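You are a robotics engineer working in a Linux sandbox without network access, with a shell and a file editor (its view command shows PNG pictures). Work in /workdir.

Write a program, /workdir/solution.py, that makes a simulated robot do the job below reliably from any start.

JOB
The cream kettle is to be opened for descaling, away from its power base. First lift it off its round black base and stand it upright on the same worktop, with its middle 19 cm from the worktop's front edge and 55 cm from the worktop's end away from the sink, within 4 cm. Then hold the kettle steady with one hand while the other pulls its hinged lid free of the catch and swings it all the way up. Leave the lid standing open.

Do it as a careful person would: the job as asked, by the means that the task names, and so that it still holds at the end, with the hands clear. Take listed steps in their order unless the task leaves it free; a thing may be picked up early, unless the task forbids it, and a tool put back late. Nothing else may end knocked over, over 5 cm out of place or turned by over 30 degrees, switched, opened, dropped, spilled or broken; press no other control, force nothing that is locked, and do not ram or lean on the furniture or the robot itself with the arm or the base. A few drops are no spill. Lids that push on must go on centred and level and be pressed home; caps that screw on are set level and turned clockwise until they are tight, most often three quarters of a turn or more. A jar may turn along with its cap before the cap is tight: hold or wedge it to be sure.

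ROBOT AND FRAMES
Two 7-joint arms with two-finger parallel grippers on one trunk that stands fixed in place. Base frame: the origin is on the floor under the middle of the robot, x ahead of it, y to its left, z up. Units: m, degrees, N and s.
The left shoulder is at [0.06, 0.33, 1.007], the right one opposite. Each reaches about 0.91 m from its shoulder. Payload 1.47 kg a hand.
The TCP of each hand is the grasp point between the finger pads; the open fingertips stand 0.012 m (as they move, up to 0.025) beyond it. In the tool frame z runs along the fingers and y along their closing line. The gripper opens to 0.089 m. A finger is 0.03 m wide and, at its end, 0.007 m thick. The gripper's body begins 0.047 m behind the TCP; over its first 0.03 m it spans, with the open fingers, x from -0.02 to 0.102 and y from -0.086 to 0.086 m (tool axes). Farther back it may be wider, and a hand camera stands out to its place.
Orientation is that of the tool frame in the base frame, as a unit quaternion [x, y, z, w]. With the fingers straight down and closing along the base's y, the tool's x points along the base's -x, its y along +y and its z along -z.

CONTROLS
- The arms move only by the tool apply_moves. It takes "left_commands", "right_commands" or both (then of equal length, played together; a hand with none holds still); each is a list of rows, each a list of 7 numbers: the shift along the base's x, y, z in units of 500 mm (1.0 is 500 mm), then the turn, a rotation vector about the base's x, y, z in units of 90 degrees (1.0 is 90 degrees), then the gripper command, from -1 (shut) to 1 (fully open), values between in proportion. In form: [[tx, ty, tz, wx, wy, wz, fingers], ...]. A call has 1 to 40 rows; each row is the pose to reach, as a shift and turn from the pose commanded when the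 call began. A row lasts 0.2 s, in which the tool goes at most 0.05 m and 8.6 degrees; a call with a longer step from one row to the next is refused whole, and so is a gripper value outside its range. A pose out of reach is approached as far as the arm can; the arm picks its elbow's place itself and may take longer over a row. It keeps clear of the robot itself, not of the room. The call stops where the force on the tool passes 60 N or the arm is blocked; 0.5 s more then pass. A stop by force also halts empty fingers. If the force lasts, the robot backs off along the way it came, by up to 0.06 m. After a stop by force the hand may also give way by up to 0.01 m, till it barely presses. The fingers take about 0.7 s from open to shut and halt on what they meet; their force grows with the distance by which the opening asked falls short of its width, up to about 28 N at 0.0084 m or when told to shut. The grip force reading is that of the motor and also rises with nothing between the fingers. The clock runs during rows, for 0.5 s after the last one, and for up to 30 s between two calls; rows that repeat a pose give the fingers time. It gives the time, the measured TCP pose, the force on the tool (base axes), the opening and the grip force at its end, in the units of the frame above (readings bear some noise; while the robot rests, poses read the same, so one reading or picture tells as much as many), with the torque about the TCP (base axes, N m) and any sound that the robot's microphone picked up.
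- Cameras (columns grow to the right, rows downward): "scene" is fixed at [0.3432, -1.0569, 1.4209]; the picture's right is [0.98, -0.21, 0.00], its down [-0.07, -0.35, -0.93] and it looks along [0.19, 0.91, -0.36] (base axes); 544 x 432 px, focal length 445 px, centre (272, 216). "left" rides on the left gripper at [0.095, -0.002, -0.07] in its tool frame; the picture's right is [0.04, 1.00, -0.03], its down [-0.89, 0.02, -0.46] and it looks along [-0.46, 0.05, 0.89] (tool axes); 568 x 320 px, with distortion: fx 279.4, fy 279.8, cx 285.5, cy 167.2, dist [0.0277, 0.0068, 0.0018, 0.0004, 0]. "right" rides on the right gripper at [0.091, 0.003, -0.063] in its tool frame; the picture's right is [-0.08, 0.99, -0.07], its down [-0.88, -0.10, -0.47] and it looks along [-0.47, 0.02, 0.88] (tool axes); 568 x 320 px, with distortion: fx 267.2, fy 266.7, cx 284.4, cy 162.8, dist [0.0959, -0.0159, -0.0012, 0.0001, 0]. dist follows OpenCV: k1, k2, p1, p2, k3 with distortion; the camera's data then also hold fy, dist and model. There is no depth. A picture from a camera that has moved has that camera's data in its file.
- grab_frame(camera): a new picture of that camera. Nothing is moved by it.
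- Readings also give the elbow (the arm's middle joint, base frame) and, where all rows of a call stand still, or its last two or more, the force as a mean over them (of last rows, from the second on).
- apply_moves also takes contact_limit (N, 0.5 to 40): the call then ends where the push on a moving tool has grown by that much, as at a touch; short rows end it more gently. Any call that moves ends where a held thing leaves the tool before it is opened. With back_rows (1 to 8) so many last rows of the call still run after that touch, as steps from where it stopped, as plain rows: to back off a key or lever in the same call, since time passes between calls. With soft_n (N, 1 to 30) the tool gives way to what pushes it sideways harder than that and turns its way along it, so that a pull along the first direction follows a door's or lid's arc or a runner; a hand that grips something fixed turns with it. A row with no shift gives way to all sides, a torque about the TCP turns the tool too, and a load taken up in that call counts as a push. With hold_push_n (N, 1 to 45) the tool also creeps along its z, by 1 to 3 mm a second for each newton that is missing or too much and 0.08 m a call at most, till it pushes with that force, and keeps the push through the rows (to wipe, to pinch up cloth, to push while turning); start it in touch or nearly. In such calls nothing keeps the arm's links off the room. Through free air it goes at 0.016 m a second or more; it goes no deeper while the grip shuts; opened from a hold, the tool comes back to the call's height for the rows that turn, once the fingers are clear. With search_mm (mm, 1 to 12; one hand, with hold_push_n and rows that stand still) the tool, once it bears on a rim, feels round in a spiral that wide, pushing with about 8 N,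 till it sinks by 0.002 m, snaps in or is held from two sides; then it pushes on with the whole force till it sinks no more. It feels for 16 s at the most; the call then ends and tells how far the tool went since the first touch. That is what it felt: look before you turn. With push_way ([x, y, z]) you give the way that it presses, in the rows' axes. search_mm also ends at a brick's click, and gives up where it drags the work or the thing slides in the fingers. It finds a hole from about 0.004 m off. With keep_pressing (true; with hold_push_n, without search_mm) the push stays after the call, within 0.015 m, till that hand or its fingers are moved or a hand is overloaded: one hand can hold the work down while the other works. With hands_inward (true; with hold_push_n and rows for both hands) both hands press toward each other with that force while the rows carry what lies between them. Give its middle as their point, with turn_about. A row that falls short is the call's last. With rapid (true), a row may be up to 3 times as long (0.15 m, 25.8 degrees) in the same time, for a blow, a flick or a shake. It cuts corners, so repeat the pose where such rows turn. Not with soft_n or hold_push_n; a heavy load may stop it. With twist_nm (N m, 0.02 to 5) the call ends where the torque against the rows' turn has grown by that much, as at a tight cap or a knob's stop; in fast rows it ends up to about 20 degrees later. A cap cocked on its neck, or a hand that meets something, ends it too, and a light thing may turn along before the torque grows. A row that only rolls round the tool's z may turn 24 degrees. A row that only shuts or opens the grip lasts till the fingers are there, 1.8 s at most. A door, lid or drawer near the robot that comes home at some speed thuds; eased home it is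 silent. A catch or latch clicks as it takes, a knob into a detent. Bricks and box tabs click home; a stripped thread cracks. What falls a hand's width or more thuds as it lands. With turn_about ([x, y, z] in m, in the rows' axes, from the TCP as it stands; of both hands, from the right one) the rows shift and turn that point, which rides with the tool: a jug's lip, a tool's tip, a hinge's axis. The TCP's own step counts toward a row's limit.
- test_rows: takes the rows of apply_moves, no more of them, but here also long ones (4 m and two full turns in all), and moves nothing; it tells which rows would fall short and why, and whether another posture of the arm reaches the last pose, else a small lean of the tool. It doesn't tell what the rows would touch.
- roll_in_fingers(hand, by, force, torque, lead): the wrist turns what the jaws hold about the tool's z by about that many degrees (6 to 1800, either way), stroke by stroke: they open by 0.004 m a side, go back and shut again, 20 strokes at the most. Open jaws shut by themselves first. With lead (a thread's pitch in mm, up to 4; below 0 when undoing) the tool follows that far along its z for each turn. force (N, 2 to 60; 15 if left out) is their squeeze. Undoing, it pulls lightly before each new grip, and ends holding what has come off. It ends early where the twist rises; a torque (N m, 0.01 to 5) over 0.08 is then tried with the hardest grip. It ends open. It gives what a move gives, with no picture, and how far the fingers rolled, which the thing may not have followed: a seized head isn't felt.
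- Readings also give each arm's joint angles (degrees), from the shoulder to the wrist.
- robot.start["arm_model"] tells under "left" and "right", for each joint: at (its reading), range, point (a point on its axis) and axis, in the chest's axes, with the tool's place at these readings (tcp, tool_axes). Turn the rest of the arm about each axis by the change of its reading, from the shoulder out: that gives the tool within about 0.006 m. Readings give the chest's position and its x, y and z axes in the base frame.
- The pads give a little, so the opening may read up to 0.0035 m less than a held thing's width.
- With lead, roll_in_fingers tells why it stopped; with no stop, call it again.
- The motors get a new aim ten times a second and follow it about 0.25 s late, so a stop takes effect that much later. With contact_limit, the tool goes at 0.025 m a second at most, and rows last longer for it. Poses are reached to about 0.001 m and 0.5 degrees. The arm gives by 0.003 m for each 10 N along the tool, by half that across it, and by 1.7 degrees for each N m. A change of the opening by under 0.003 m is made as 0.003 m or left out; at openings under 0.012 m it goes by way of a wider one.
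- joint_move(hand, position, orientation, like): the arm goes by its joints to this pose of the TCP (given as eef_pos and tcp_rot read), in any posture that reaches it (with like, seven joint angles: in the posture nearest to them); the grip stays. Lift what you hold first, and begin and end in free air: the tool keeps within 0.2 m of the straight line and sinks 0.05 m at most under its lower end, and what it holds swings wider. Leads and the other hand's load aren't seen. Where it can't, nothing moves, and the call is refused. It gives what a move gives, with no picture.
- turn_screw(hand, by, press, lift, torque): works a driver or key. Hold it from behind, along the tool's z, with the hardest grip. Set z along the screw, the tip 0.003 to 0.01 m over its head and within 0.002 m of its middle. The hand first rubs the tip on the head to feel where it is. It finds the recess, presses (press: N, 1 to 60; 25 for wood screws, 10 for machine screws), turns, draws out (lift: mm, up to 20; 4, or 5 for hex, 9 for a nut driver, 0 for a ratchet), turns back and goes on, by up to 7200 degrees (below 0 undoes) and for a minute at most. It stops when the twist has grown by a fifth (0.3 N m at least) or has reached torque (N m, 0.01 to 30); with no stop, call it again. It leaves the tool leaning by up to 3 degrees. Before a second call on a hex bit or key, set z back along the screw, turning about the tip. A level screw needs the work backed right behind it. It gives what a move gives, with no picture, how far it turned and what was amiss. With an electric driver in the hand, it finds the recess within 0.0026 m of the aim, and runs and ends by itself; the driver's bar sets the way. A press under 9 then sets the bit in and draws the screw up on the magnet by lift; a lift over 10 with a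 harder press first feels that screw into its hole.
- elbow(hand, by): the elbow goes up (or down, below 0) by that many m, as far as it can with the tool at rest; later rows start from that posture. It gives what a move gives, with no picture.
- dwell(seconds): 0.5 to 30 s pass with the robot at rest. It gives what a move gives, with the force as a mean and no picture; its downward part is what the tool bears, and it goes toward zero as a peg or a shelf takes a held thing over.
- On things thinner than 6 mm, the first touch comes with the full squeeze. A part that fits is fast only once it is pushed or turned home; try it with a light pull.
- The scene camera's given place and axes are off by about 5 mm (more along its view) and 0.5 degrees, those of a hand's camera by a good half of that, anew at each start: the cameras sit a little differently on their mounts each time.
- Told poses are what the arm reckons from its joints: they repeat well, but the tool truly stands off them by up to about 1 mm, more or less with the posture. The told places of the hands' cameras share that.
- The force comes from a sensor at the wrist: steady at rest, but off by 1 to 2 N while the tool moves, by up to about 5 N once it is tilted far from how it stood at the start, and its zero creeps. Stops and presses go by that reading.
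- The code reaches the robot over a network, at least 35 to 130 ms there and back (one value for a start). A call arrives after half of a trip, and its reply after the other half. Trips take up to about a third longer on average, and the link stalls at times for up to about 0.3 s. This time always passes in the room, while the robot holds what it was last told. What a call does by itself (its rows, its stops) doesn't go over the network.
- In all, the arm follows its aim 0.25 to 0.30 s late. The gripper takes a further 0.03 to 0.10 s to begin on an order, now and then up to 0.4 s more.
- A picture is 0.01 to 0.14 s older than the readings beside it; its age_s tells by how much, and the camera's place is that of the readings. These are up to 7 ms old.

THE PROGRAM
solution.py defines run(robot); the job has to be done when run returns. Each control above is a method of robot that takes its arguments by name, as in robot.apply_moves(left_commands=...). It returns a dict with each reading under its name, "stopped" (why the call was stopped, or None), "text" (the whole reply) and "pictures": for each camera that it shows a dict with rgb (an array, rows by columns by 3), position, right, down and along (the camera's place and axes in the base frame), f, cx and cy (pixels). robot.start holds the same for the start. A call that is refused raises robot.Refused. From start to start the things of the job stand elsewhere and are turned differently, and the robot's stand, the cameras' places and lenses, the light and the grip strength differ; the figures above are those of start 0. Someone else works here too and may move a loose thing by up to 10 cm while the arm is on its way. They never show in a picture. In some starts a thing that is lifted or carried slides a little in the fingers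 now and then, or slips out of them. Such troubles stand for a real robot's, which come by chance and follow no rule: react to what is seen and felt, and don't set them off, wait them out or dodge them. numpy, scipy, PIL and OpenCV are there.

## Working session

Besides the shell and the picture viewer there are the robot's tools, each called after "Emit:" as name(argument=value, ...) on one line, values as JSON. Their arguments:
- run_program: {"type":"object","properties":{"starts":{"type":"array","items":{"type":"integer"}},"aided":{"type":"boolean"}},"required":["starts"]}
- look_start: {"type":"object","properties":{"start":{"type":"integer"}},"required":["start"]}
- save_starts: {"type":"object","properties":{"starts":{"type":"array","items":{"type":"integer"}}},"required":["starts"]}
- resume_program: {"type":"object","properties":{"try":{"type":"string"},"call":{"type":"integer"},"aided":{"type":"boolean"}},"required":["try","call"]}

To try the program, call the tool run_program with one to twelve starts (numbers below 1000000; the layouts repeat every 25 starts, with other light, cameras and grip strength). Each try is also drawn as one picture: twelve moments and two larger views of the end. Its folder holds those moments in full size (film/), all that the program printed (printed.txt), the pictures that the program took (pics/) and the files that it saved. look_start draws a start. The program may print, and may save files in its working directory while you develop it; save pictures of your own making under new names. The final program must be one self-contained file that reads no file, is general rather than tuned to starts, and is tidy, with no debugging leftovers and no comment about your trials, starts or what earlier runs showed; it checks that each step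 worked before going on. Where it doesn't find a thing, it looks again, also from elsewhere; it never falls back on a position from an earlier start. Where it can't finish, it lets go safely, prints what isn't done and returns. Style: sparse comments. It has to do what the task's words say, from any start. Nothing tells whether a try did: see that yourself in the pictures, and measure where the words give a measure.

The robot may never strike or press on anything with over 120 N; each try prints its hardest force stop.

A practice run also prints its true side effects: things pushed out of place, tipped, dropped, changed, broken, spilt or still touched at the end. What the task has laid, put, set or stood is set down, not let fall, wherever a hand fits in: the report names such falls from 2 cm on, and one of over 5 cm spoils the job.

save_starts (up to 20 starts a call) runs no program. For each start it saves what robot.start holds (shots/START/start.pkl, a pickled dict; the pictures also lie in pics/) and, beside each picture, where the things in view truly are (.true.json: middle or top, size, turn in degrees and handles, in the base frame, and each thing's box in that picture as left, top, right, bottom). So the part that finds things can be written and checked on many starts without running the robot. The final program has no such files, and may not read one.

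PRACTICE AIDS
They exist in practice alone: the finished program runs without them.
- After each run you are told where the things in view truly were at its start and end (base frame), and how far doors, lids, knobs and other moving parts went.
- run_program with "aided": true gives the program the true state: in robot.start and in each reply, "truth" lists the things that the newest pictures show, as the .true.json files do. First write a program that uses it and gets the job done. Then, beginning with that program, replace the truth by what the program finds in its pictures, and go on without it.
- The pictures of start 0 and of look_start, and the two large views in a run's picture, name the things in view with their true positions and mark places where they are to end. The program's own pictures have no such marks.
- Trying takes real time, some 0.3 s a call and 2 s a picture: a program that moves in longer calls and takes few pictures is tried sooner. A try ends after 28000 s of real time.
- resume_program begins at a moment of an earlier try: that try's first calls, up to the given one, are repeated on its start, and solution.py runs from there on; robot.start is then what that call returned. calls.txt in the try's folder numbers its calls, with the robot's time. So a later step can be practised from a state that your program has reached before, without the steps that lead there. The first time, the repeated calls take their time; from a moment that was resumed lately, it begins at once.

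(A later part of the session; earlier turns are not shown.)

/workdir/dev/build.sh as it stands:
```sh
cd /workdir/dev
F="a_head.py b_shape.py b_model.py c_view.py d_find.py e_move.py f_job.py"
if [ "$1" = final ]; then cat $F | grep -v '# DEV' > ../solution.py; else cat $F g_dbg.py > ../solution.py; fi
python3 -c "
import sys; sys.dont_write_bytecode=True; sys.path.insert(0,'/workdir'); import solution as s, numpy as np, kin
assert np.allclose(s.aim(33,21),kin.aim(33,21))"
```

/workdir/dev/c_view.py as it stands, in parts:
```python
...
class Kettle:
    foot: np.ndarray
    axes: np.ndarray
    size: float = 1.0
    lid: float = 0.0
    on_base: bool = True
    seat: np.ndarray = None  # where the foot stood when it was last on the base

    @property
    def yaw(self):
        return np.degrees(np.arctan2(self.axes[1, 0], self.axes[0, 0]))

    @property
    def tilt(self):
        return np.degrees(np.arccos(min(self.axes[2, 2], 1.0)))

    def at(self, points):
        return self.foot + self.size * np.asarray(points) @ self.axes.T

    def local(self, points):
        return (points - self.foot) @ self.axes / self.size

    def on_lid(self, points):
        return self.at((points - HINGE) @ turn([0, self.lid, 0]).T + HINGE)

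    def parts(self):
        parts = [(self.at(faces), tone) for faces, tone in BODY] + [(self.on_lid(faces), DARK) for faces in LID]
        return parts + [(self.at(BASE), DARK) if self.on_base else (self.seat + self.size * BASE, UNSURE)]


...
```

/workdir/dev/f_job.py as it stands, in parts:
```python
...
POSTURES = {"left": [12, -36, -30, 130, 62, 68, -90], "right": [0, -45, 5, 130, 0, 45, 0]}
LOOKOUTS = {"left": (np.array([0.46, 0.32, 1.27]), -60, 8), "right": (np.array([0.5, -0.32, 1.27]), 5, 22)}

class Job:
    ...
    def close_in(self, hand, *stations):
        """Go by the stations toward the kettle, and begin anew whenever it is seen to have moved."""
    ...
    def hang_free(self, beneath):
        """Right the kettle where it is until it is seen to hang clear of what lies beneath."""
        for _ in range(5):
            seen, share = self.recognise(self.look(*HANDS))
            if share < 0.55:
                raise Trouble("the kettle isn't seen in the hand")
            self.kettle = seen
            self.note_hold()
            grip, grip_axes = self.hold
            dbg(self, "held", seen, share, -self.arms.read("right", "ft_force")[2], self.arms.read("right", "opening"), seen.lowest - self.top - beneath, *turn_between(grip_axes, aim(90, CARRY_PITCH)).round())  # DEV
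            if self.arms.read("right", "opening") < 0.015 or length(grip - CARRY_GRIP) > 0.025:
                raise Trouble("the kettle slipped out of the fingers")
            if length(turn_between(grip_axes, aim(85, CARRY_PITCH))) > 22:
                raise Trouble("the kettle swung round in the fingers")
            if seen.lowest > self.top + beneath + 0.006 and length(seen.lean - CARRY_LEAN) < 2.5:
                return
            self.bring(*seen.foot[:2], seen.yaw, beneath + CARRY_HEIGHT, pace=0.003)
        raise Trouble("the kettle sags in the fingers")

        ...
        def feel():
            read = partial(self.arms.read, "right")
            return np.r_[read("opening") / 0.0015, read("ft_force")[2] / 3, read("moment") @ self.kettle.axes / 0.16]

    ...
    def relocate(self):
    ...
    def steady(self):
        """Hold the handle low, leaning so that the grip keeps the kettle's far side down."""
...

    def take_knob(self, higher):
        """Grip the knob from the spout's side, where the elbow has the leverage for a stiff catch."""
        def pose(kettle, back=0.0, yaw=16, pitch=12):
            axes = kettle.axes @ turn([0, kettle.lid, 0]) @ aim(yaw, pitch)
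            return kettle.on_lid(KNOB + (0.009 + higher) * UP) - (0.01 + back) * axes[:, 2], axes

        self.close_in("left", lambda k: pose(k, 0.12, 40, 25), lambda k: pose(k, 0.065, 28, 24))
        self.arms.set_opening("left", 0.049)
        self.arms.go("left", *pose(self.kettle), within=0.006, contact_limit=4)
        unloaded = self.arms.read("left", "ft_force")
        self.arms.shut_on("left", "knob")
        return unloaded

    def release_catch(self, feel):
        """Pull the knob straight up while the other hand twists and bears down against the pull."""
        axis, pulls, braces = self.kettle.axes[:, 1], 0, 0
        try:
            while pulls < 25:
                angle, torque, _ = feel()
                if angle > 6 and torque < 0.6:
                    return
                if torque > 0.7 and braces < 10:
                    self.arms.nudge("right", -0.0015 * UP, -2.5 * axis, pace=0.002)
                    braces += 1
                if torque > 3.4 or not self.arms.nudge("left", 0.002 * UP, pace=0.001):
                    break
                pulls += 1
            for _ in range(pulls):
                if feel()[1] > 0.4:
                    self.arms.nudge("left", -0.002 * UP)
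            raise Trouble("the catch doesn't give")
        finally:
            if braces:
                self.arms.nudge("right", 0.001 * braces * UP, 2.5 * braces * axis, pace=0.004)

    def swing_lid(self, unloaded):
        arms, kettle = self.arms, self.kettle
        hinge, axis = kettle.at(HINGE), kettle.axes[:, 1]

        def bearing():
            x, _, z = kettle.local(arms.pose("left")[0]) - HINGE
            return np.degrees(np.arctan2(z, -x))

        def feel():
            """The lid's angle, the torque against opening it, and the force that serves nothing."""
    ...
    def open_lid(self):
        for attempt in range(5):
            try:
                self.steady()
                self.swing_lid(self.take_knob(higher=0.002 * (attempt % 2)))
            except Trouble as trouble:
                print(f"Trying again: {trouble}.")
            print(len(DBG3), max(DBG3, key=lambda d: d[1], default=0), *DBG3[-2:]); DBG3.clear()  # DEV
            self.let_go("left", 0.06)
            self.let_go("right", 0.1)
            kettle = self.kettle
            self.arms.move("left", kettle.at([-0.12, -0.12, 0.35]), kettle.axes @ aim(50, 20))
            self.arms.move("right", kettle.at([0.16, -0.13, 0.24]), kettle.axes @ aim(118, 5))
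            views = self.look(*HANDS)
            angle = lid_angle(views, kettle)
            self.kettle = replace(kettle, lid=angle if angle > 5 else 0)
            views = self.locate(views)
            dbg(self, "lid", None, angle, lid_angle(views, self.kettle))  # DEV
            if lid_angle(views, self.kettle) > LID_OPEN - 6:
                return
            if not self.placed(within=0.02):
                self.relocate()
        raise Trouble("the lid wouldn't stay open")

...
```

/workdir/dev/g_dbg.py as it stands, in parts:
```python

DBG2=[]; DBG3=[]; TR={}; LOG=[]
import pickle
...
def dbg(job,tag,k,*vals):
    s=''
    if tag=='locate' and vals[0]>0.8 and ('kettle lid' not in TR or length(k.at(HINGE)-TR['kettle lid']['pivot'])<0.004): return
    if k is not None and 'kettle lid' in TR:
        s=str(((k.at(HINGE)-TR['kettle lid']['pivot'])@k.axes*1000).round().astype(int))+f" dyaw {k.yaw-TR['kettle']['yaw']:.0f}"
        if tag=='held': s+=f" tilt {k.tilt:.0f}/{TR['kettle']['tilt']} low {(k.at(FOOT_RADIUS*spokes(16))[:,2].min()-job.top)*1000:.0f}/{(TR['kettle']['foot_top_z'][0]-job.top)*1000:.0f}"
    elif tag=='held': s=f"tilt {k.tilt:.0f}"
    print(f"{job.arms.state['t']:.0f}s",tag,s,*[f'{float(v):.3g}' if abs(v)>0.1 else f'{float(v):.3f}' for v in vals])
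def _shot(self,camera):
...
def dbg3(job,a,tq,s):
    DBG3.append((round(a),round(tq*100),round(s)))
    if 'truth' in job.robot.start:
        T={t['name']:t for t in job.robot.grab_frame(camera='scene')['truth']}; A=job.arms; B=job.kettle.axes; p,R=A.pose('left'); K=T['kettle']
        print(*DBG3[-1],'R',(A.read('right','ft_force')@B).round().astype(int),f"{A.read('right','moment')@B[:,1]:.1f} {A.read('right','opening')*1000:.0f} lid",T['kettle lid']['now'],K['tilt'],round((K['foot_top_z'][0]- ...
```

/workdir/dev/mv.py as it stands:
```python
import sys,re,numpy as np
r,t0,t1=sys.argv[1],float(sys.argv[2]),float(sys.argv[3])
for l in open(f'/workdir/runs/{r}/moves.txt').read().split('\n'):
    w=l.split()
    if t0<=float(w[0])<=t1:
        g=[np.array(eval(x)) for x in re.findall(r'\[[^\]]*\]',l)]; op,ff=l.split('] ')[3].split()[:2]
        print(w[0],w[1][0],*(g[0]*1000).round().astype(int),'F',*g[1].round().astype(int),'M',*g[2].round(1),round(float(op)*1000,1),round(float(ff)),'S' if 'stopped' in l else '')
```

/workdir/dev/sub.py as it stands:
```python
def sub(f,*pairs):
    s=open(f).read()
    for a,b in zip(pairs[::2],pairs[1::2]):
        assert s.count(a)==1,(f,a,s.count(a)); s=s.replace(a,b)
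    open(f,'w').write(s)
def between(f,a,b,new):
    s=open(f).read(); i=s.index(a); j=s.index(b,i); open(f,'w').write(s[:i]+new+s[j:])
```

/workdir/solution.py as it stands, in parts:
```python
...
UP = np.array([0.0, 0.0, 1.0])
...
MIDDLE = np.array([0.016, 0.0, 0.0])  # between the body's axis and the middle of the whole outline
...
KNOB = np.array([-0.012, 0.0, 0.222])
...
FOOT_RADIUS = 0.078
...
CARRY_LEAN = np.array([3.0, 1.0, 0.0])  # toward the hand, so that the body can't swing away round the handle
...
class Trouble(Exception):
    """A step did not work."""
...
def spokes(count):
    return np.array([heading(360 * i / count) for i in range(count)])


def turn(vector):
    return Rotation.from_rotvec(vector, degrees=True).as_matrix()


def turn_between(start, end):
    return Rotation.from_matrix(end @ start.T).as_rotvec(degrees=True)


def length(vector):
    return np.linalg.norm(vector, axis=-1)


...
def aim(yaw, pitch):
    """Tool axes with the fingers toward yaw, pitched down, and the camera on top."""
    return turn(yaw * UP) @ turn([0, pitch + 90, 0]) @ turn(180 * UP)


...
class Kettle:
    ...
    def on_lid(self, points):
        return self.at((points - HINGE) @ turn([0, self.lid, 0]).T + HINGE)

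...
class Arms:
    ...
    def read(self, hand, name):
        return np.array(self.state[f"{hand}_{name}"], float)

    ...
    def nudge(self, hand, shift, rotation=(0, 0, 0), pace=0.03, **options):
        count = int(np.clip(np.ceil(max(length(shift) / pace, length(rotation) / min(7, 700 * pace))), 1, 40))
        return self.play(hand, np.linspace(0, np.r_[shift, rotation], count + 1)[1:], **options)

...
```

Emit:
run_program(starts=[57,85,54,60])

```text
start 57: the program crashed; ended at 40 s after 29 calls; force stops 0; side effects: kettle is still touched; picture: runs/028_start57/film.png
truly, at the start (base frame, m): kettle middle [0.726, -0.163, 1.019], turned -85.0 degrees; right worktop top [0.657, -0.031, 0.905], turned -83.0 degrees; kettle lid middle [0.724, -0.135, 1.119], turned to -0.0 degrees (shut 0.0, open 82.0); mug middle [0.444, -0.185, 0.952], turned 135.0 degrees; mug middle [0.435, -0.33, 0.952], turned 91.0 degrees
truly, at the end (base frame, m): kettle middle [0.701, -0.174, 1.027], turned -77.0 degrees; right worktop top [0.657, -0.031, 0.905], turned -83.0 degrees; kettle lid middle [0.694, -0.149, 1.128], turned to -0.0 degrees (shut 0.0, open 82.0); kettle switch middle [0.613, -0.216, 0.949], turned to 0.0 degrees (shut 0.0, open 14.0); kettle base middle [0.72, -0.131, 0.916], turned -76.0 degrees; mug middle [0.444, -0.185, 0.952], turned 135.0 degrees; mug middle [0.435, -0.33, 0.952], turned 91.0 degrees; top drawer middle [0.6, -0.094, 0.782], slid to 0.0 (shut 0.0, open 0.475); tap spout middle [0.742, 0.655, 1.177], turned to 0.0 degrees (shut 0.0, open 60.0)
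truly, parts that move: kettle lid turns from 0 (shut) to 82 (open) degrees: -0 at the start, -0 to -0 on the way, -0 at the end; tap spout turns from 0 (shut) to 60 (open) degrees: 0 at the start, 0 to 0 on the way, 0 at the end; kettle switch turns from 0 (shut) to 14 (open) degrees: 0 at the start, 0 to 0 on the way, 0 at the end; top drawer slides from 0 (shut) to 475 (open) mm: 0 at the start, 0 to 0 on the way, 0 at the end
9s goal  0.514 0.122 0.905 7.5 0.662 0.316 0.688 0.352
29s path  0.081 0.115 5
Traceback (most recent call last):
  File "solution.py", line 922, in run
    try: _run(robot)
         ~~~~^^^^^^^
  File "solution.py", line 889, in run
    job.do()
    ~~~~~~^^
  File "solution.py", line 878, in do
    self.relocate()
    ~~~~~~~~~~~~~^^
  File "solution.py", line 757, in relocate
    self.carry()
    ~~~~~~~~~~^^
  File "solution.py", line 723, in carry
    self.hang_free(heights[0])
    ~~~~~~~~~~~~~~^^^^^^^^^^^^
  File "solution.py", line 704, in hang_free
    dbg(self, "held", seen, share, -self.arms.read("right", "ft_force")[2], self.arms.read("right", "opening"), seen.lowest - self.top - beneath, *turn_between(grip_axes, aim(90, CARRY_PITCH)).round())  # DEV
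                                                                                                                ^^^^^^^^^^^
AttributeError: 'Kettle' object has no attribute 'lowest'

start 85: the program crashed; ended at 40 s after 29 calls; force stops 0; side effects: kettle is still touched; picture: runs/028_start85/film.png
truly, at the start (base frame, m): kettle middle [0.72, -0.235, 1.025], turned -84.0 degrees; right worktop top [0.678, -0.091, 0.911], turned -90.0 degrees; kettle lid middle [0.718, -0.208, 1.126], turned to -0.0 degrees (shut 0.0, open 82.0); mug middle [0.435, -0.148, 0.958], turned 145.0 degrees
truly, at the end (base frame, m): kettle middle [0.698, -0.245, 1.034], turned -78.0 degrees; right worktop top [0.678, -0.091, 0.911], turned -90.0 degrees; kettle lid middle [0.691, -0.225, 1.136], turned to -0.0 degrees (shut 0.0, open 82.0); kettle switch middle [0.609, -0.284, 0.954], turned to 0.0 degrees (shut 0.0, open 14.0); kettle base middle [0.717, -0.205, 0.922], turned -72.0 degrees; mug middle [0.464, -0.316, 0.958], turned 37.0 degrees; mug middle [0.435, -0.148, 0.958], turned 145.0 degrees; top drawer middle [0.615, -0.147, 0.788], slid to 0.0 (shut 0.0, open 0.475)
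truly, parts that move: kettle lid turns from 0 (shut) to 82 (open) degrees: -0 at the start, -0 to -0 on the way, -0 at the end; kettle switch turns from 0 (shut) to 14 (open) degrees: 0 at the start, 0 to 0 on the way, 0 at the end; top drawer slides from 0 (shut) to 475 (open) mm: 0 at the start, 0 to 0 on the way, 0 at the end
9s goal  0.556 0.080 0.91 0.5 0.628 0.337 0.657 0.399
29s path  0.044 0.059 4
Traceback (most recent call last):
  File "solution.py", line 922, in run
    try: _run(robot)
         ~~~~^^^^^^^
  File "solution.py", line 889, in run
    job.do()
    ~~~~~~^^
  File "solution.py", line 878, in do
    self.relocate()
    ~~~~~~~~~~~~~^^
  File "solution.py", line 757, in relocate
    self.carry()
    ~~~~~~~~~~^^
  File "solution.py", line 723, in carry
    self.hang_free(heights[0])
    ~~~~~~~~~~~~~~^^^^^^^^^^^^
  File "solution.py", line 704, in hang_free
    dbg(self, "held", seen, share, -self.arms.read("right", "ft_force")[2], self.arms.read("right", "opening"), seen.lowest - self.top - beneath, *turn_between(grip_axes, aim(90, CARRY_PITCH)).round())  # DEV
                                                                                                                ^^^^^^^^^^^
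AttributeError: 'Kettle' object has no attribute 'lowest'

start 54: the program crashed; ended at 43 s after 31 calls; force stops 0; side effects: kettle is still touched; picture: runs/028_start54/film.png
truly, at the start (base frame, m): kettle middle [0.705, -0.162, 1.022], turned -84.0 degrees; right worktop top [0.62, -0.026, 0.908], turned -83.0 degrees; kettle lid middle [0.703, -0.134, 1.123], turned to -0.0 degrees (shut 0.0, open 82.0); mug middle [0.473, -0.124, 0.955], turned 61.0 degrees
truly, at the end (base frame, m): kettle middle [0.682, -0.17, 1.029], turned -78.0 degrees; right worktop top [0.62, -0.026, 0.908], turned -83.0 degrees; kettle lid middle [0.676, -0.152, 1.132], turned to -0.0 degrees (shut 0.0, open 82.0); kettle switch middle [0.593, -0.207, 0.949], turned to -0.0 degrees (shut 0.0, open 14.0); kettle base middle [0.696, -0.137, 0.919], turned -96.0 degrees; mug middle [0.476, -0.283, 0.955], turned 106.0 degrees; mug middle [0.473, -0.124, 0.955], turned 61.0 degrees; tap spout middle [0.699, 0.661, 1.18], turned to 0.0 degrees (shut 0.0, open 60.0)
truly, parts that move: kettle lid turns from 0 (shut) to 82 (open) degrees: -0 at the start, -0 to -0 on the way, -0 at the end; tap spout turns from 0 (shut) to 60 (open) degrees: 0 at the start, 0 to 0 on the way, 0 at the end; kettle switch turns from 0 (shut) to 14 (open) degrees: 0 at the start, 0 to 0 on the way, -0 at the end
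9s goal  0.481 0.128 0.909 7 0.761 0.365 0.514 0.285
29s path  0.034 0.066 6
Traceback (most recent call last):
  File "solution.py", line 922, in run
    try: _run(robot)
         ~~~~^^^^^^^
  File "solution.py", line 889, in run
    job.do()
    ~~~~~~^^
  File "solution.py", line 878, in do
    self.relocate()
    ~~~~~~~~~~~~~^^
  File "solution.py", line 757, in relocate
    self.carry()
    ~~~~~~~~~~^^
  File "solution.py", line 723, in carry
    self.hang_free(heights[0])
    ~~~~~~~~~~~~~~^^^^^^^^^^^^
  File "solution.py", line 704, in hang_free
    dbg(self, "held", seen, share, -self.arms.read("right", "ft_force")[2], self.arms.read("right", "opening"), seen.lowest - self.top - beneath, *turn_between(grip_axes, aim(90, CARRY_PITCH)).round())  # DEV
                                                                                                                ^^^^^^^^^^^
AttributeError: 'Kettle' object has no attribute 'lowest'

start 60: the program crashed; ended at 44 s after 31 calls; force stops 0; side effects: kettle is still touched; picture: runs/028_start60/film.png
truly, at the start (base frame, m): kettle middle [0.72, -0.235, 1.025], turned -84.0 degrees; right worktop top [0.678, -0.091, 0.911], turned -90.0 degrees; kettle lid middle [0.718, -0.208, 1.126], turned to -0.0 degrees (shut 0.0, open 82.0); mug middle [0.435, -0.148, 0.958], turned 145.0 degrees; mug middle [0.464, -0.316, 0.958], turned 37.0 degrees
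truly, at the end (base frame, m): kettle middle [0.699, -0.246, 1.035], turned -78.0 degrees; right worktop top [0.678, -0.091, 0.911], turned -90.0 degrees; kettle lid middle [0.691, -0.226, 1.137], turned to -0.0 degrees (shut 0.0, open 82.0); kettle switch middle [0.611, -0.283, 0.954], turned to 0.0 degrees (shut 0.0, open 14.0); kettle base middle [0.717, -0.205, 0.922], turned -72.0 degrees; mug middle [0.464, -0.316, 0.958], turned 37.0 degrees; mug middle [0.435, -0.148, 0.958], turned 145.0 degrees
truly, parts that move: kettle lid turns from 0 (shut) to 82 (open) degrees: -0 at the start, -0 to -0 on the way, -0 at the end; kettle switch turns from 0 (shut) to 14 (open) degrees: 0 at the start, 0 to 0 on the way, 0 at the end
10s goal  0.557 0.080 0.91 0.000 0.563 0.302 0.501 0.368
30s path  0.047 0.064 5
Traceback (most recent call last):
  File "solution.py", line 922, in run
    try: _run(robot)
         ~~~~^^^^^^^
  File "solution.py", line 889, in run
    job.do()
    ~~~~~~^^
  File "solution.py", line 878, in do
    self.relocate()
    ~~~~~~~~~~~~~^^
  File "solution.py", line 757, in relocate
    self.carry()
    ~~~~~~~~~~^^
  File "solution.py", line 723, in carry
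    self.hang_free(heights[0])
    ~~~~~~~~~~~~~~^^^^^^^^^^^^
  File "solution.py", line 704, in hang_free
    dbg(self, "held", seen, share, -self.arms.read("right", "ft_force")[2], self.arms.read("right", "opening"), seen.lowest - self.top - beneath, *turn_between(grip_axes, aim(90, CARRY_PITCH)).round())  # DEV
                                                                                                                ^^^^^^^^^^^
AttributeError: 'Kettle' object has no attribute 'lowest'
```

```bash
cd /workdir/dev && grep -n "def at(" *.py | head; python3 - <<'E'
from sub import *
sub('c_view.py','''    def at(self, points):''','''    @property
    def lean(self):
        return turn_between(np.eye(3), turn(-self.yaw * UP) @ self.axes)

    @property
    def lowest(self):
        return self.at(FOOT_RADIUS * spokes(16))[:, 2].min()

    def at(self, points):''')
sub('g_dbg.py','''s=f"tilt {k.tilt:.0f}"''','''s=f"lean {k.lean[0]:.0f},{k.lean[1]:.0f}"''',"if abs(v)>0.1 else","if abs(v)>0.1 or v==0 else")
E
bash build.sh && echo built; python3 -m pyflakes ../solution.py 2>&1 | head; tail -5 ../runs/028_start57/calls.txt | cut -c1-150
```

```text
c_view.py:18:    def at(self, points):
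built
python3.13: No module named pyflakes
25 36.4 s apply_moves
26 37.4 s apply_moves
27 38.3 s apply_moves
28 39.3 s apply_moves
29 40.3 s apply_moves
```

Emit:
run_program(starts=[57,85,54,60])

```text
start 57: the program ran to its end; ended at 155 s after 107 calls; force stops 0; side effects: none; picture: runs/029_start57/film.png
truly, at the start (base frame, m): kettle middle [0.726, -0.163, 1.019], turned -85.0 degrees; right worktop top [0.657, -0.031, 0.905], turned -83.0 degrees; kettle lid middle [0.724, -0.135, 1.119], turned to -0.0 degrees (shut 0.0, open 82.0); mug middle [0.444, -0.185, 0.952], turned 135.0 degrees; mug middle [0.435, -0.33, 0.952], turned 91.0 degrees
truly, at the end (base frame, m): kettle middle [0.516, 0.108, 1.003], turned -101.0 degrees; right worktop top [0.657, -0.031, 0.905], turned -83.0 degrees; kettle lid middle [0.512, 0.086, 1.161], turned to 82.0 degrees (shut 0.0, open 82.0); kettle switch middle [0.416, 0.103, 0.927], turned to 0.0 degrees (shut 0.0, open 14.0); mug middle [0.444, -0.185, 0.952], turned 135.0 degrees; mug middle [0.435, -0.33, 0.952], turned 91.0 degrees; top drawer middle [0.6, -0.094, 0.782], slid to 0.0 (shut 0.0, open 0.475); kettle base middle [0.721, -0.131, 0.916], turned -76.0 degrees
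truly, parts that move: kettle lid turns from 0 (shut) to 82 (open) degrees: -0 at the start, -0 to 82 on the way, 82 at the end; tap spout turns from 0 (shut) to 60 (open) degrees: 0 at the start, 0 to 0 on the way, 0 at the end; kettle switch turns from 0 (shut) to 14 (open) degrees: 0 at the start, 0 to 0 on the way, 0 at the end; top drawer slides from 0 (shut) to 475 (open) mm: 0 at the start, 0 to 0 on the way, 0 at the end; second drawer slides from 0 (shut) to 475 (open) mm: 0 at the start, 0 to 0 on the way, 0 at the end
9s goal  0.514 0.122 0.905 7.5 0.657 0.316 0.691 0.349
29s path  0.081 0.115 5
34s held lean 2,0 0.946 13.7 0.026 0.015 -4 -2 7
38.7 STOP [-0.3, 0.1, -8.7] row 6 (right hand): the force on the tool changed by as muc
39s held lean 2,-6 0.98 8.7 0.035 -0.002 -6 -11 8
42s held lean 1,2 0.986 13.8 0.031 0.012 -8 -8 10
44s held lean 3,1 0.993 13.8 0.031 0.012 -8 -8 12
62s held lean 0,2 0.978 14.3 0.030 0.011 -11 -6 13
64s held lean 1,2 0.953 13.8 0.030 0.012 -14 -6 13
66s held lean 3,1 0.961 14 0.030 0.012 -14 -6 14
67s held lean 3,1 0.966 14.4 0.030 0.011 -14 -6 13
19 (82, 40, 1) (81, 19, 0) (82, 40, 1)
154s lid  82 81
Done: the kettle stands at its place with its lid open.

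start 85: the program ran to its end; ended at 144 s after 88 calls; force stops 0; side effects: none; picture: runs/029_start85/film.png
truly, at the start (base frame, m): kettle middle [0.72, -0.235, 1.025], turned -84.0 degrees; right worktop top [0.678, -0.091, 0.911], turned -90.0 degrees; kettle lid middle [0.718, -0.208, 1.126], turned to -0.0 degrees (shut 0.0, open 82.0); mug middle [0.435, -0.148, 0.958], turned 145.0 degrees
truly, at the end (base frame, m): kettle middle [0.564, 0.059, 1.009], turned -111.0 degrees; right worktop top [0.678, -0.091, 0.911], turned -90.0 degrees; kettle lid middle [0.557, 0.038, 1.167], turned to 82.0 degrees (shut 0.0, open 82.0); kettle switch middle [0.465, 0.07, 0.933], turned to 0.0 degrees (shut 0.0, open 14.0); mug middle [0.435, -0.148, 0.958], turned 145.0 degrees; mug middle [0.464, -0.316, 0.958], turned 37.0 degrees; kettle base middle [0.717, -0.205, 0.922], turned -72.0 degrees; top drawer middle [0.615, -0.147, 0.788], slid to 0.0 (shut 0.0, open 0.475)
truly, parts that move: kettle lid turns from 0 (shut) to 82 (open) degrees: -0 at the start, -0 to 82 on the way, 82 at the end; kettle switch turns from 0 (shut) to 14 (open) degrees: 0 at the start, 0 to 0 on the way, 0 at the end; top drawer slides from 0 (shut) to 475 (open) mm: 0 at the start, 0 to 0 on the way, 0 at the end; second drawer slides from 0 (shut) to 475 (open) mm: 0 at the start, 0 to 0 on the way, 0 at the end
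10s goal  0.556 0.080 0.91 0.5 0.629 0.339 0.652 0.403
29s path  0.046 0.063 4
33s held lean 3,1 0.979 13.5 0.026 0.010 -3 -1 7
52s held lean 3,1 0.994 13.3 0.026 0.012 -3 -1 7
19 (82, 58, 1) (80, 29, 1) (82, 58, 1)
144s lid  82 82
Done: the kettle stands at its place with its lid open.

start 54: the program ran to its end; ended at 156 s after 102 calls; force stops 0; side effects: none; picture: runs/029_start54/film.png
truly, at the start (base frame, m): kettle middle [0.705, -0.162, 1.022], turned -84.0 degrees; right worktop top [0.62, -0.026, 0.908], turned -83.0 degrees; kettle lid middle [0.703, -0.134, 1.123], turned to -0.0 degrees (shut 0.0, open 82.0); mug middle [0.473, -0.124, 0.955], turned 61.0 degrees
truly, at the end (base frame, m): kettle middle [0.479, 0.115, 1.006], turned -101.0 degrees; right worktop top [0.62, -0.026, 0.908], turned -83.0 degrees; kettle lid middle [0.475, 0.093, 1.164], turned to 81.9 degrees (shut 0.0, open 82.0); kettle switch middle [0.38, 0.109, 0.93], turned to 0.0 degrees (shut 0.0, open 14.0); mug middle [0.473, -0.124, 0.955], turned 61.0 degrees; mug middle [0.476, -0.283, 0.955], turned 106.0 degrees
truly, parts that move: kettle lid turns from 0 (shut) to 82 (open) degrees: -0 at the start, -0 to 82 on the way, 81.9 at the end; tap spout turns from 0 (shut) to 60 (open) degrees: 0 at the start, 0 to 0 on the way, 0 at the end; kettle switch turns from 0 (shut) to 14 (open) degrees: 0 at the start, 0 to 0 on the way, 0 at the end
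9s goal  0.48 0.128 0.909 7 0.762 0.365 0.515 0.285
29s path  0.034 0.066 6
33s held lean -0,-6 0.989 9.9 0.034 -0.005 -6 -9 7
36s held lean 1,0 0.994 11.7 0.033 0.012 -8 -9 9
40s held lean -0,-3 1 12.1 0.036 0.009 -11 -13 16
42s held lean 3,3 0.97 12 0.033 0.013 -11 -10 15
62s held lean 0,2 0.966 12.1 0.033 0.013 -14 -10 14
63s held lean 3,1 0.96 12.1 0.033 0.012 -14 -10 14
19 (0, 100, 3) (81, -23, 0) (82, 21, 3)
156s lid  82 82
Done: the kettle stands at its place with its lid open.

start 60: the program ran to its end; ended at 151 s after 89 calls; force stops 0; side effects: none; picture: runs/029_start60/film.png
truly, at the start (base frame, m): kettle middle [0.72, -0.235, 1.025], turned -84.0 degrees; right worktop top [0.678, -0.091, 0.911], turned -90.0 degrees; kettle lid middle [0.718, -0.208, 1.126], turned to -0.0 degrees (shut 0.0, open 82.0); mug middle [0.435, -0.148, 0.958], turned 145.0 degrees; mug middle [0.464, -0.316, 0.958], turned 37.0 degrees
truly, at the end (base frame, m): kettle middle [0.554, 0.065, 1.009], turned -109.0 degrees; right worktop top [0.678, -0.091, 0.911], turned -90.0 degrees; kettle lid middle [0.548, 0.044, 1.167], turned to 82.0 degrees (shut 0.0, open 82.0); kettle switch middle [0.455, 0.073, 0.933], turned to 0.0 degrees (shut 0.0, open 14.0); mug middle [0.435, -0.148, 0.958], turned 145.0 degrees; mug middle [0.464, -0.316, 0.958], turned 37.0 degrees; kettle base middle [0.717, -0.205, 0.922], turned -72.0 degrees
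truly, parts that move: kettle lid turns from 0 (shut) to 82 (open) degrees: -0 at the start, -0 to 82 on the way, 82 at the end; kettle switch turns from 0 (shut) to 14 (open) degrees: 0 at the start, 0 to 0 on the way, 0 at the end
10s goal  0.557 0.080 0.91 0 0.564 0.301 0.492 0.373
30s path  0.041 0.059 4
35s held lean 3,2 1 12.5 0.024 0.015 -3 0 5
56s held lean 3,1 0.99 12.6 0.024 0.011 -3 1 6
19 (82, 50, 1) (81, 14, 2) (82, 50, 1)
151s lid  82 81
Done: the kettle stands at its place with its lid open.
```

```bash
cd /workdir && for s in 57 54; do awk '$2=="right"' runs/029_start$s/moves.txt | awk '$1>30 && $1<80' | sed -E 's/^([0-9.]+).*(\[[^]]*\]) .*/\1 \2/' | awk 'NR%4==1'; echo; done; python3 dev/mv.py 029_start85 58 100
```

```text
33.6 [-6.0, 7.6, 12.1, 113.3, -0.7, 10.4, 2.4]
44.4 [5.5, 2.2, 0.1, 122.0, -34.3, 2.6, 47.9]
54.2 [14.7, -2.2, 2.7, 121.3, -63.3, 19.5, 87.5]
62.3 [20.9, -4.5, 12.9, 124.5, -68.2, 35.6, 105.0]
68.9 [23.3, -4.6, 17.6, 124.4, -73.7, 44.9, 113.7]
76.5 [31.6, 1.9, 27.2, 116.4, -67.8, 65.3, 119.2]

32.9 [-5.2, 3.7, 11.5, 117.6, 5.4, 9.7, -3.3]
44.1 [20.6, 4.5, -15.6, 116.9, -59.6, 4.8, 79.8]
52.9 [29.5, 0.7, -8.1, 117.4, -71.0, 24.2, 101.6]
61.6 [36.9, -3.2, 1.6, 123.2, -72.3, 41.2, 115.3]
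68.9 [43.0, -3.5, 9.9, 123.2, -70.8, 56.0, 122.5]
76.5 [46.3, 0.3, 14.3, 119.0, -64.8, 64.1, 122.7]

58.4 r 544 -67 1062 F 0 1 -13 M -1.4 0.3 -0.1 25.9 28 
60.3 r 529 -45 1061 F 0 0 -13 M -1.4 0.4 -0.0 25.9 28 
62.3 r 516 -22 1062 F 0 0 -13 M -1.4 0.5 -0.0 25.9 27 
64.8 r 523 -21 1053 F 0 1 -12 M -1.3 0.4 -0.0 25.6 28 
65.8 r 522 -21 1051 F -1 0 -9 M -1.2 0.3 0.0 25.2 28 
66.8 r 522 -20 1050 F -2 -1 -3 M -1.1 0.3 0.0 24.8 28 
67.6 r 522 -20 1049 F -2 -1 -2 M -1.0 0.3 0.0 24.5 28 
70.7 r 520 -23 1046 F 0 0 0 M -0.0 -0.0 0.0 37.6 0 
76.9 r 429 18 1140 F 0 0 0 M -0.0 -0.0 -0.0 37.6 0 
78.8 r 430 18 1140 F 0 0 0 M -0.1 -0.0 -0.0 88.7 0 
81.0 r 430 18 1140 F 0 0 0 M -0.1 -0.0 0.0 48.8 0 
85.1 r 448 -15 1062 F 0 0 0 M -0.1 -0.1 -0.0 48.8 0 
89.5 r 526 -26 1019 F 0 0 -1 M -0.1 -0.1 -0.0 48.8 0 
91.1 r 526 -26 1019 F 0 0 0 M 0.7 0.2 0.1 23.2 28 
91.9 r 526 -26 1019 F -1 -1 2 M 0.6 -0.1 -0.0 22.9 28 
93.7 l 538 212 1198 F 0 -1 0 M 0.1 -0.0 0.1 88.7 0 
95.1 l 571 169 1170 F -1 -1 0 M 0.1 -0.0 0.1 88.7 0 
97.7 l 571 168 1170 F 0 -1 0 M 0.1 -0.0 0.1 48.8 0 
```

View /workdir/runs/029_start54/film.png

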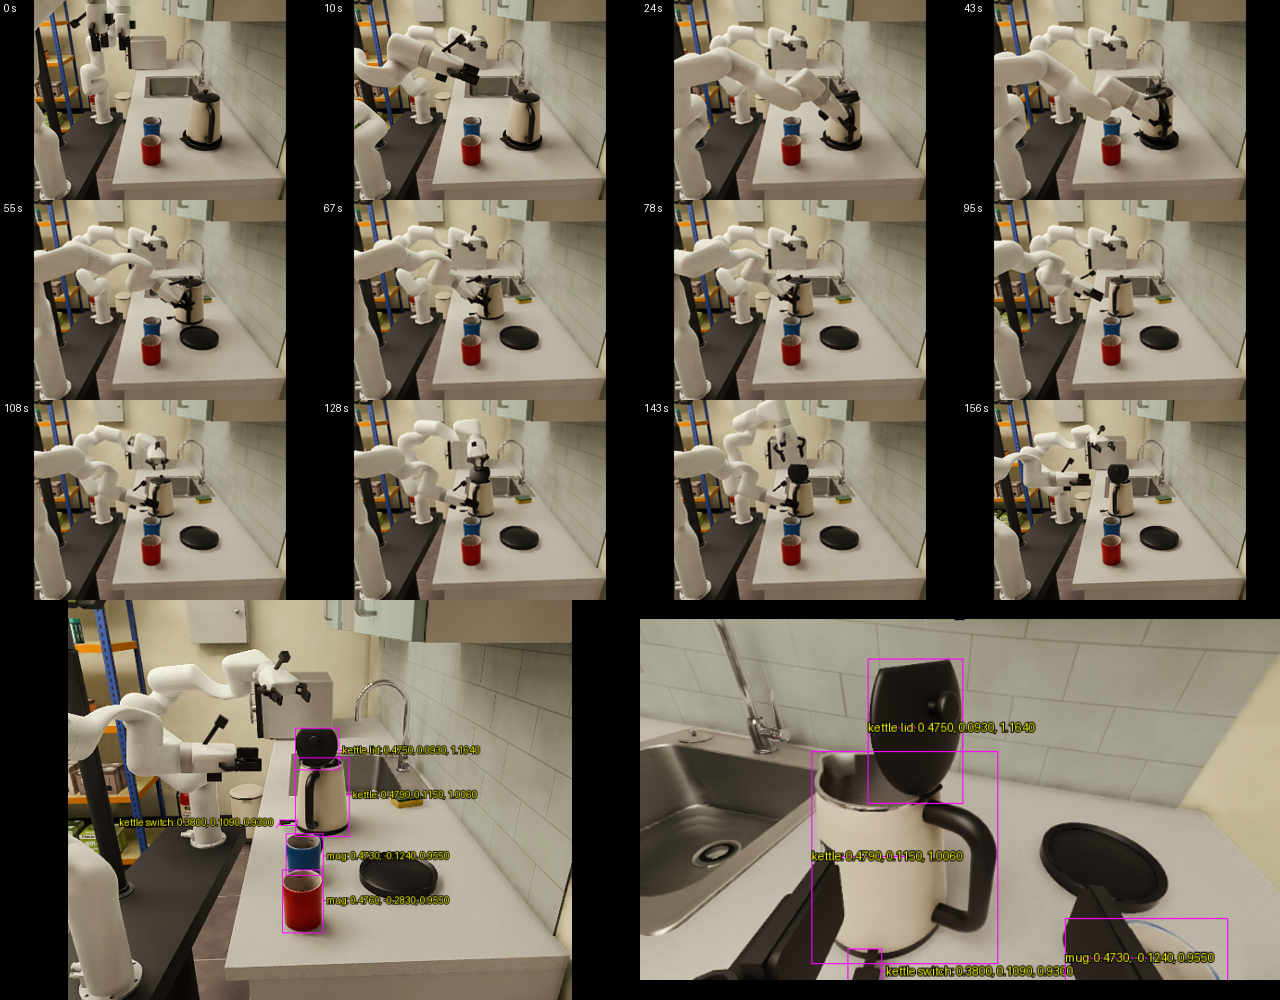

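```bash
cd /workdir/dev && python3 - <<'E'
from sub import *
sub('f_job.py',
'''    def take_knob(self, higher):
        """Grip the knob from the spout's side, where the elbow has the leverage for a stiff catch."""
        def pose(kettle, back=0.0, yaw=16, pitch=12):
            axes = kettle.axes @ turn([0, kettle.lid, 0]) @ aim(yaw, pitch)
            return kettle.on_lid(KNOB + (0.009 + higher) * UP) - (0.01 + back) * axes[:, 2], axes

        self.close_in("left", lambda k: pose(k, 0.12, 40, 25), lambda k: pose(k, 0.065, 28, 24))
''','''    def take_knob(self, yaw, higher):
        """Grip the knob from the spout's side, where the elbow has the leverage for a stiff catch."""
        def pose(kettle, back=0.0, yaw=yaw, pitch=12):
            axes = kettle.axes @ turn([0, kettle.lid, 0]) @ aim(yaw, pitch)
            return kettle.on_lid(KNOB + (0.009 + higher) * UP) - (0.01 + back) * axes[:, 2], axes

        self.close_in("left", lambda k: pose(k, 0.12, 40, 25), lambda k: pose(k, 0.065, yaw + 12, 24))
''',
'''        for attempt in range(5):
            try:
                self.steady()
                self.swing_lid(self.take_knob(higher=0.002 * (attempt % 2)))''',
'''        for yaw, higher in KNOB_GRIPS:
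            try:
                self.steady()
                self.swing_lid(self.take_knob(yaw, higher))''',
'''LOOKOUTS =''','''KNOB_GRIPS = [(16, 0.0), (4, 0.0), (16, 0.002), (4, 0.002), (10, -0.001)]
LOOKOUTS =''',
'length(seen.lean - CARRY_LEAN) < 2.5','length(seen.lean - CARRY_LEAN) < 3.2',
'''        self.relocate()
        place = self.undone.pop(0)
        self.open_lid()
''','''        self.relocate()
        dbg(self, "off", None, *(1000 * (self.kettle.at(MIDDLE) - self.goal)[:2]).round(), self.kettle.yaw - self.inward)  # DEV
        place = self.undone.pop(0)
        self.open_lid()
        dbg(self, "off", None, *(1000 * (self.kettle.at(MIDDLE) - self.goal)[:2]).round(), self.kettle.yaw - self.inward)  # DEV
''')
between('f_job.py','    def release_catch(self, feel):','    def swing_lid(','''    def release_catch(self, feel):
        """Pull the knob straight up while the other hand twists and bears down against the pull."""
        axis, pulls, braces = self.kettle.axes[:, 1], 0, 0
        try:
            while pulls < 35:
                angle, torque, _ = feel()
                if angle > 6 and torque < 0.6:
                    return
                if torque > 0.7 and braces < 14:
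                    self.arms.nudge("right", -0.0015 * UP, -2.5 * (braces < 10) * axis, pace=0.002)
                    braces += 1
                if torque > 3.6 or not self.arms.nudge("left", 0.002 * UP, pace=0.001):
                    break
                pulls += 1
            for _ in range(pulls):
                if feel()[1] > 0.4:
                    self.arms.nudge("left", -0.002 * UP)
            raise Trouble("the catch doesn't give")
        finally:
            if braces:
                self.arms.nudge("right", 0.001 * braces * UP, 2.5 * min(braces, 10) * axis, pace=0.004)

''')
s=open('g_dbg.py').read(); s=s.replace("if 'truth' in job.robot.start:","if VERB and 'truth' in job.robot.start:").replace("DBG2=[];","VERB=0; DBG2=[];"); open('g_dbg.py','w').write(s)
E
bash build.sh && echo built && cat >> ../solution.py <<'E'
KNOB_GRIPS=KNOB_GRIPS[1:]
E
```

```text
built
```

Emit:
run_program(starts=[64,55,61], aided=true)

```text
start 64: the program ran to its end; ended at 231 s after 154 calls; force stops 0; side effects: none; picture: runs/030_start64/film.png
truly, at the start (base frame, m): kettle middle [0.671, -0.146, 1.017], turned -105.0 degrees; right worktop top [0.611, -0.001, 0.904], turned -86.0 degrees; kettle lid middle [0.679, -0.119, 1.118], turned to -0.0 degrees (shut 0.0, open 82.0); mug middle [0.387, -0.214, 0.951], turned 119.0 degrees; mug middle [0.472, -0.295, 0.951], turned 57.0 degrees
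truly, at the end (base frame, m): kettle middle [0.48, 0.148, 1.001], turned -106.0 degrees; right worktop top [0.611, -0.001, 0.904], turned -86.0 degrees; kettle lid middle [0.474, 0.127, 1.16], turned to 81.8 degrees (shut 0.0, open 82.0); kettle switch middle [0.38, 0.151, 0.925], turned to 0.0 degrees (shut 0.0, open 14.0); mug middle [0.387, -0.214, 0.951], turned 119.0 degrees; mug middle [0.472, -0.295, 0.951], turned 57.0 degrees; top drawer middle [0.551, -0.061, 0.78], slid to 0.0 (shut 0.0, open 0.475)
truly, parts that move: kettle lid turns from 0 (shut) to 82 (open) degrees: -0 at the start, -0 to 82 on the way, 81.8 at the end; kettle switch turns from 0 (shut) to 14 (open) degrees: 0 at the start, 0 to 0 on the way, 0 at the end; top drawer slides from 0 (shut) to 475 (open) mm: 0 at the start, 0 to 0 on the way, 0 at the end; second drawer slides from 0 (shut) to 475 (open) mm: 0 at the start, 0 to 0 on the way, 0 at the end
9s goal  0.481 0.161 0.902 3.5 0.761 0.395 0.588 0.301
30s path  0.104 0.185 4
34s held [-2  0  0] dyaw -0 tilt 4/4 low 36/30 0.912 12.1 0.025 0.013 -3 1 6
52s held [-1  0 -1] dyaw -1 tilt 3/3 low 10/9 0.963 12.3 0.025 0.010 -3 1 6
79s off  -0 0 -110
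117.7 STOP [-0.2, 0.5, 0.1] row 2 (left hand): the held thing left the tool; the comman
Trying again: the knob slipped out of the fingers.
8 (4, 201, 12) (3, 192, 11) (4, 201, 12)
137s lid  0 0
31 (10, 269, 26) (79, 68, 3) (80, 74, 3)
230s lid  81 82
230s off  3 1 -109
Done: the kettle stands at its place with its lid open.

start 55: the program ran to its end; ended at 152 s after 101 calls; force stops 0; side effects: none; picture: runs/030_start55/film.png
truly, at the start (base frame, m): kettle middle [0.658, -0.278, 1.028], turned -103.0 degrees; right worktop top [0.614, -0.127, 0.914], turned -95.0 degrees; kettle lid middle [0.664, -0.251, 1.128], turned to -0.0 degrees (shut 0.0, open 82.0); mug middle [0.392, -0.28, 0.961], turned 117.0 degrees
truly, at the end (base frame, m): kettle middle [0.502, 0.039, 1.012], turned -116.0 degrees; right worktop top [0.614, -0.127, 0.914], turned -95.0 degrees; kettle lid middle [0.493, 0.019, 1.17], turned to 81.8 degrees (shut 0.0, open 82.0); kettle switch middle [0.405, 0.059, 0.936], turned to 0.0 degrees (shut 0.0, open 14.0); mug middle [0.392, -0.28, 0.961], turned 117.0 degrees
truly, parts that move: kettle lid turns from 0 (shut) to 82 (open) degrees: -0 at the start, -0 to 82 on the way, 81.8 at the end; tap spout turns from 0 (shut) to 60 (open) degrees: 0 at the start, 0 to 0 on the way, 0 at the end; kettle switch turns from 0 (shut) to 14 (open) degrees: 0 at the start, 0 to 0 on the way, 0 at the end
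10s goal  0.505 0.055 0.912 -4 0.652 0.293 0.408 0.335
28s path  0.087 0.157 4
33s held [-3 -1  1] dyaw -1 tilt 4/4 low 36/33 1 12.3 0.025 0.013 -2 -1 5
51s held [-2 -2 -1] dyaw -0 tilt 3/2 low 12/11 0.988 12.4 0.025 0.012 -3 -0 6
77s off  -1 1 -109
23 (4, 234, 15) (81, 42, 1) (82, 64, 2)
152s lid  81 81
152s off  4 -1 -111
Done: the kettle stands at its place with its lid open.

start 61: the program ran to its end; ended at 155 s after 89 calls; force stops 0; side effects: none; picture: runs/030_start61/film.png
truly, at the start (base frame, m): kettle middle [0.764, -0.197, 1.023], turned -70.0 degrees; right worktop top [0.681, -0.054, 0.909], turned -88.0 degrees; kettle lid middle [0.755, -0.17, 1.124], turned to -0.0 degrees (shut 0.0, open 82.0); mug middle [0.47, -0.28, 0.957], turned 20.0 degrees
truly, at the end (base frame, m): kettle middle [0.55, 0.098, 1.007], turned -109.0 degrees; right worktop top [0.681, -0.054, 0.909], turned -88.0 degrees; kettle lid middle [0.544, 0.078, 1.166], turned to 82.0 degrees (shut 0.0, open 82.0); kettle switch middle [0.451, 0.107, 0.931], turned to 0.0 degrees (shut 0.0, open 14.0); mug middle [0.57, -0.08, 0.957], turned 111.0 degrees; mug middle [0.47, -0.28, 0.957], turned 20.0 degrees
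truly, parts that move: kettle lid turns from 0 (shut) to 82 (open) degrees: -0 at the start, -0 to 82 on the way, 82 at the end; kettle switch turns from 0 (shut) to 14 (open) degrees: 0 at the start, 0 to 0 on the way, 0 at the end; top drawer slides from 0 (shut) to 475 (open) mm: 0 at the start, 0 to 0 on the way, 0 at the end; second drawer slides from 0 (shut) to 475 (open) mm: 0 at the start, 0 to 0 on the way, 0 at the end
9s goal  0.551 0.112 0.91 2.5 0.599 0.308 0.674 0.401
30s path  0.028 0.015 5
34s held [0 0 0] dyaw -0 tilt 3/3 low 36/33 1 13.3 0.025 0.013 -4 -1 6
54s held [ 0 -1  0] dyaw -0 tilt 4/3 low 10/8 0.989 13.1 0.026 0.010 -4 -0 7
91s off  4 2 -111
18 (80, 40, 0) (80, -11, 1) (80, 40, 0)
154s lid  80 82
154s off  4 2 -112
Done: the kettle stands at its place with its lid open.
```

```bash
cd /workdir && grep -h " goal " runs/0{18,22,29,30}_start*/printed.txt | awk '{print $7,$8,"|",$9,$10}' | sort -k4 -n | head -30 | paste - - - ; cat dev/r.py; cat dev/mont.py; ls runs/030_start55/pics | head -12
```

```text
0.652 0.293 | 0.408 0.335	0.665 0.279 | 0.419 0.338	0.564 0.301 | 0.492 0.373
0.747 0.356 | 0.506 0.348	0.762 0.365 | 0.515 0.285	0.761 0.369 | 0.52 0.291
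0.731 0.253 | 0.527 0.316	0.738 0.247 | 0.531 0.332	0.779 0.357 | 0.537 0.418
0.754 0.393 | 0.584 0.301	0.705 0.325 | 0.587 0.264	0.761 0.395 | 0.588 0.301
0.599 0.369 | 0.603 0.389	0.749 0.33 | 0.607 0.307	0.687 0.297 | 0.611 0.326
0.813 0.384 | 0.611 0.383	0.772 0.333 | 0.62 0.323	0.709 0.297 | 0.636 0.31
0.629 0.339 | 0.652 0.403	0.629 0.336 | 0.654 0.404	0.758 0.344 | 0.655 0.332
0.599 0.308 | 0.674 0.401	0.6 0.311 | 0.676 0.397	0.657 0.311 | 0.689 0.353
0.657 0.316 | 0.691 0.349		
FILES=['a_head.py','b_shape.py','b_model.py','c_view.py','d_find.py']; exec(open('/workdir/dev/d.py').read()); DBG2=[]
def loadrun(name):
    st,L=pickle.load(open(f'/workdir/runs/{name}/log.pkl','rb')); H={h:(*hp(st,h),st[h+'_opening']) for h in HANDS}
    s0=[(n,p,H) for n,p in st['pictures'].items()]; E={'scene':np.zeros(3)}
    for h in HANDS:
        own=[s for s in s0+[l[0] for l in L[:3]] if s[0]==h]; E[h]=fit_mount([View(*s,np.zeros(3)) for s in own],[s[2][h][:2] for s in own])
    return [View(*l[0],E[l[0][0]]) for l in L]+[View(*s,E[s[0]]) for s in s0],[l[1] for l in L],np.array([l[2] for l in L])
import sys, cv2, numpy as np
def mont(ims, cols, out, labels=None):
    h=max(i.shape[0] for i in ims); w=max(i.shape[1] for i in ims)
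    rows=(len(ims)+cols-1)//cols
    M=np.zeros((rows*h,cols*w,3),np.uint8)
    for k,i in enumerate(ims):
        i=i.copy()
        if labels: cv2.putText(i,str(labels[k]),(4,16),0,0.55,(0,255,255),2)
        M[k//cols*h:k//cols*h+i.shape[0],k%cols*w:k%cols*w+i.shape[1]]=i
    cv2.imwrite(out,M)
if __name__=='__main__':
    out=sys.argv[1]; cols=int(sys.argv[2]); fs=sys.argv[3:]
    mont([cv2.imread(f) for f in fs],cols,out,['/'.join(f.replace('/pics','').split('/')[-2:]) for f in fs])
000_left.json
000_left.png
000_right.json
000_right.png
000_scene.json
000_scene.png
005_left.json
005_left.png
007_left.json
007_left.png
008_right.json
008_right.png
```

```bash
cd /workdir && P=runs/030_start55/pics; python3 dev/mont.py dev/a.png 2 $P/000_right.png $P/008_right.png $P/005_left.png $P/000_scene.png && python3 -c "
import cv2; i=cv2.imread('dev/a.png'); cv2.imwrite('dev/a.png',cv2.resize(i,None,fx=0.8,fy=0.8,interpolation=cv2.INTER_AREA))"
```

```text
(no output)
```

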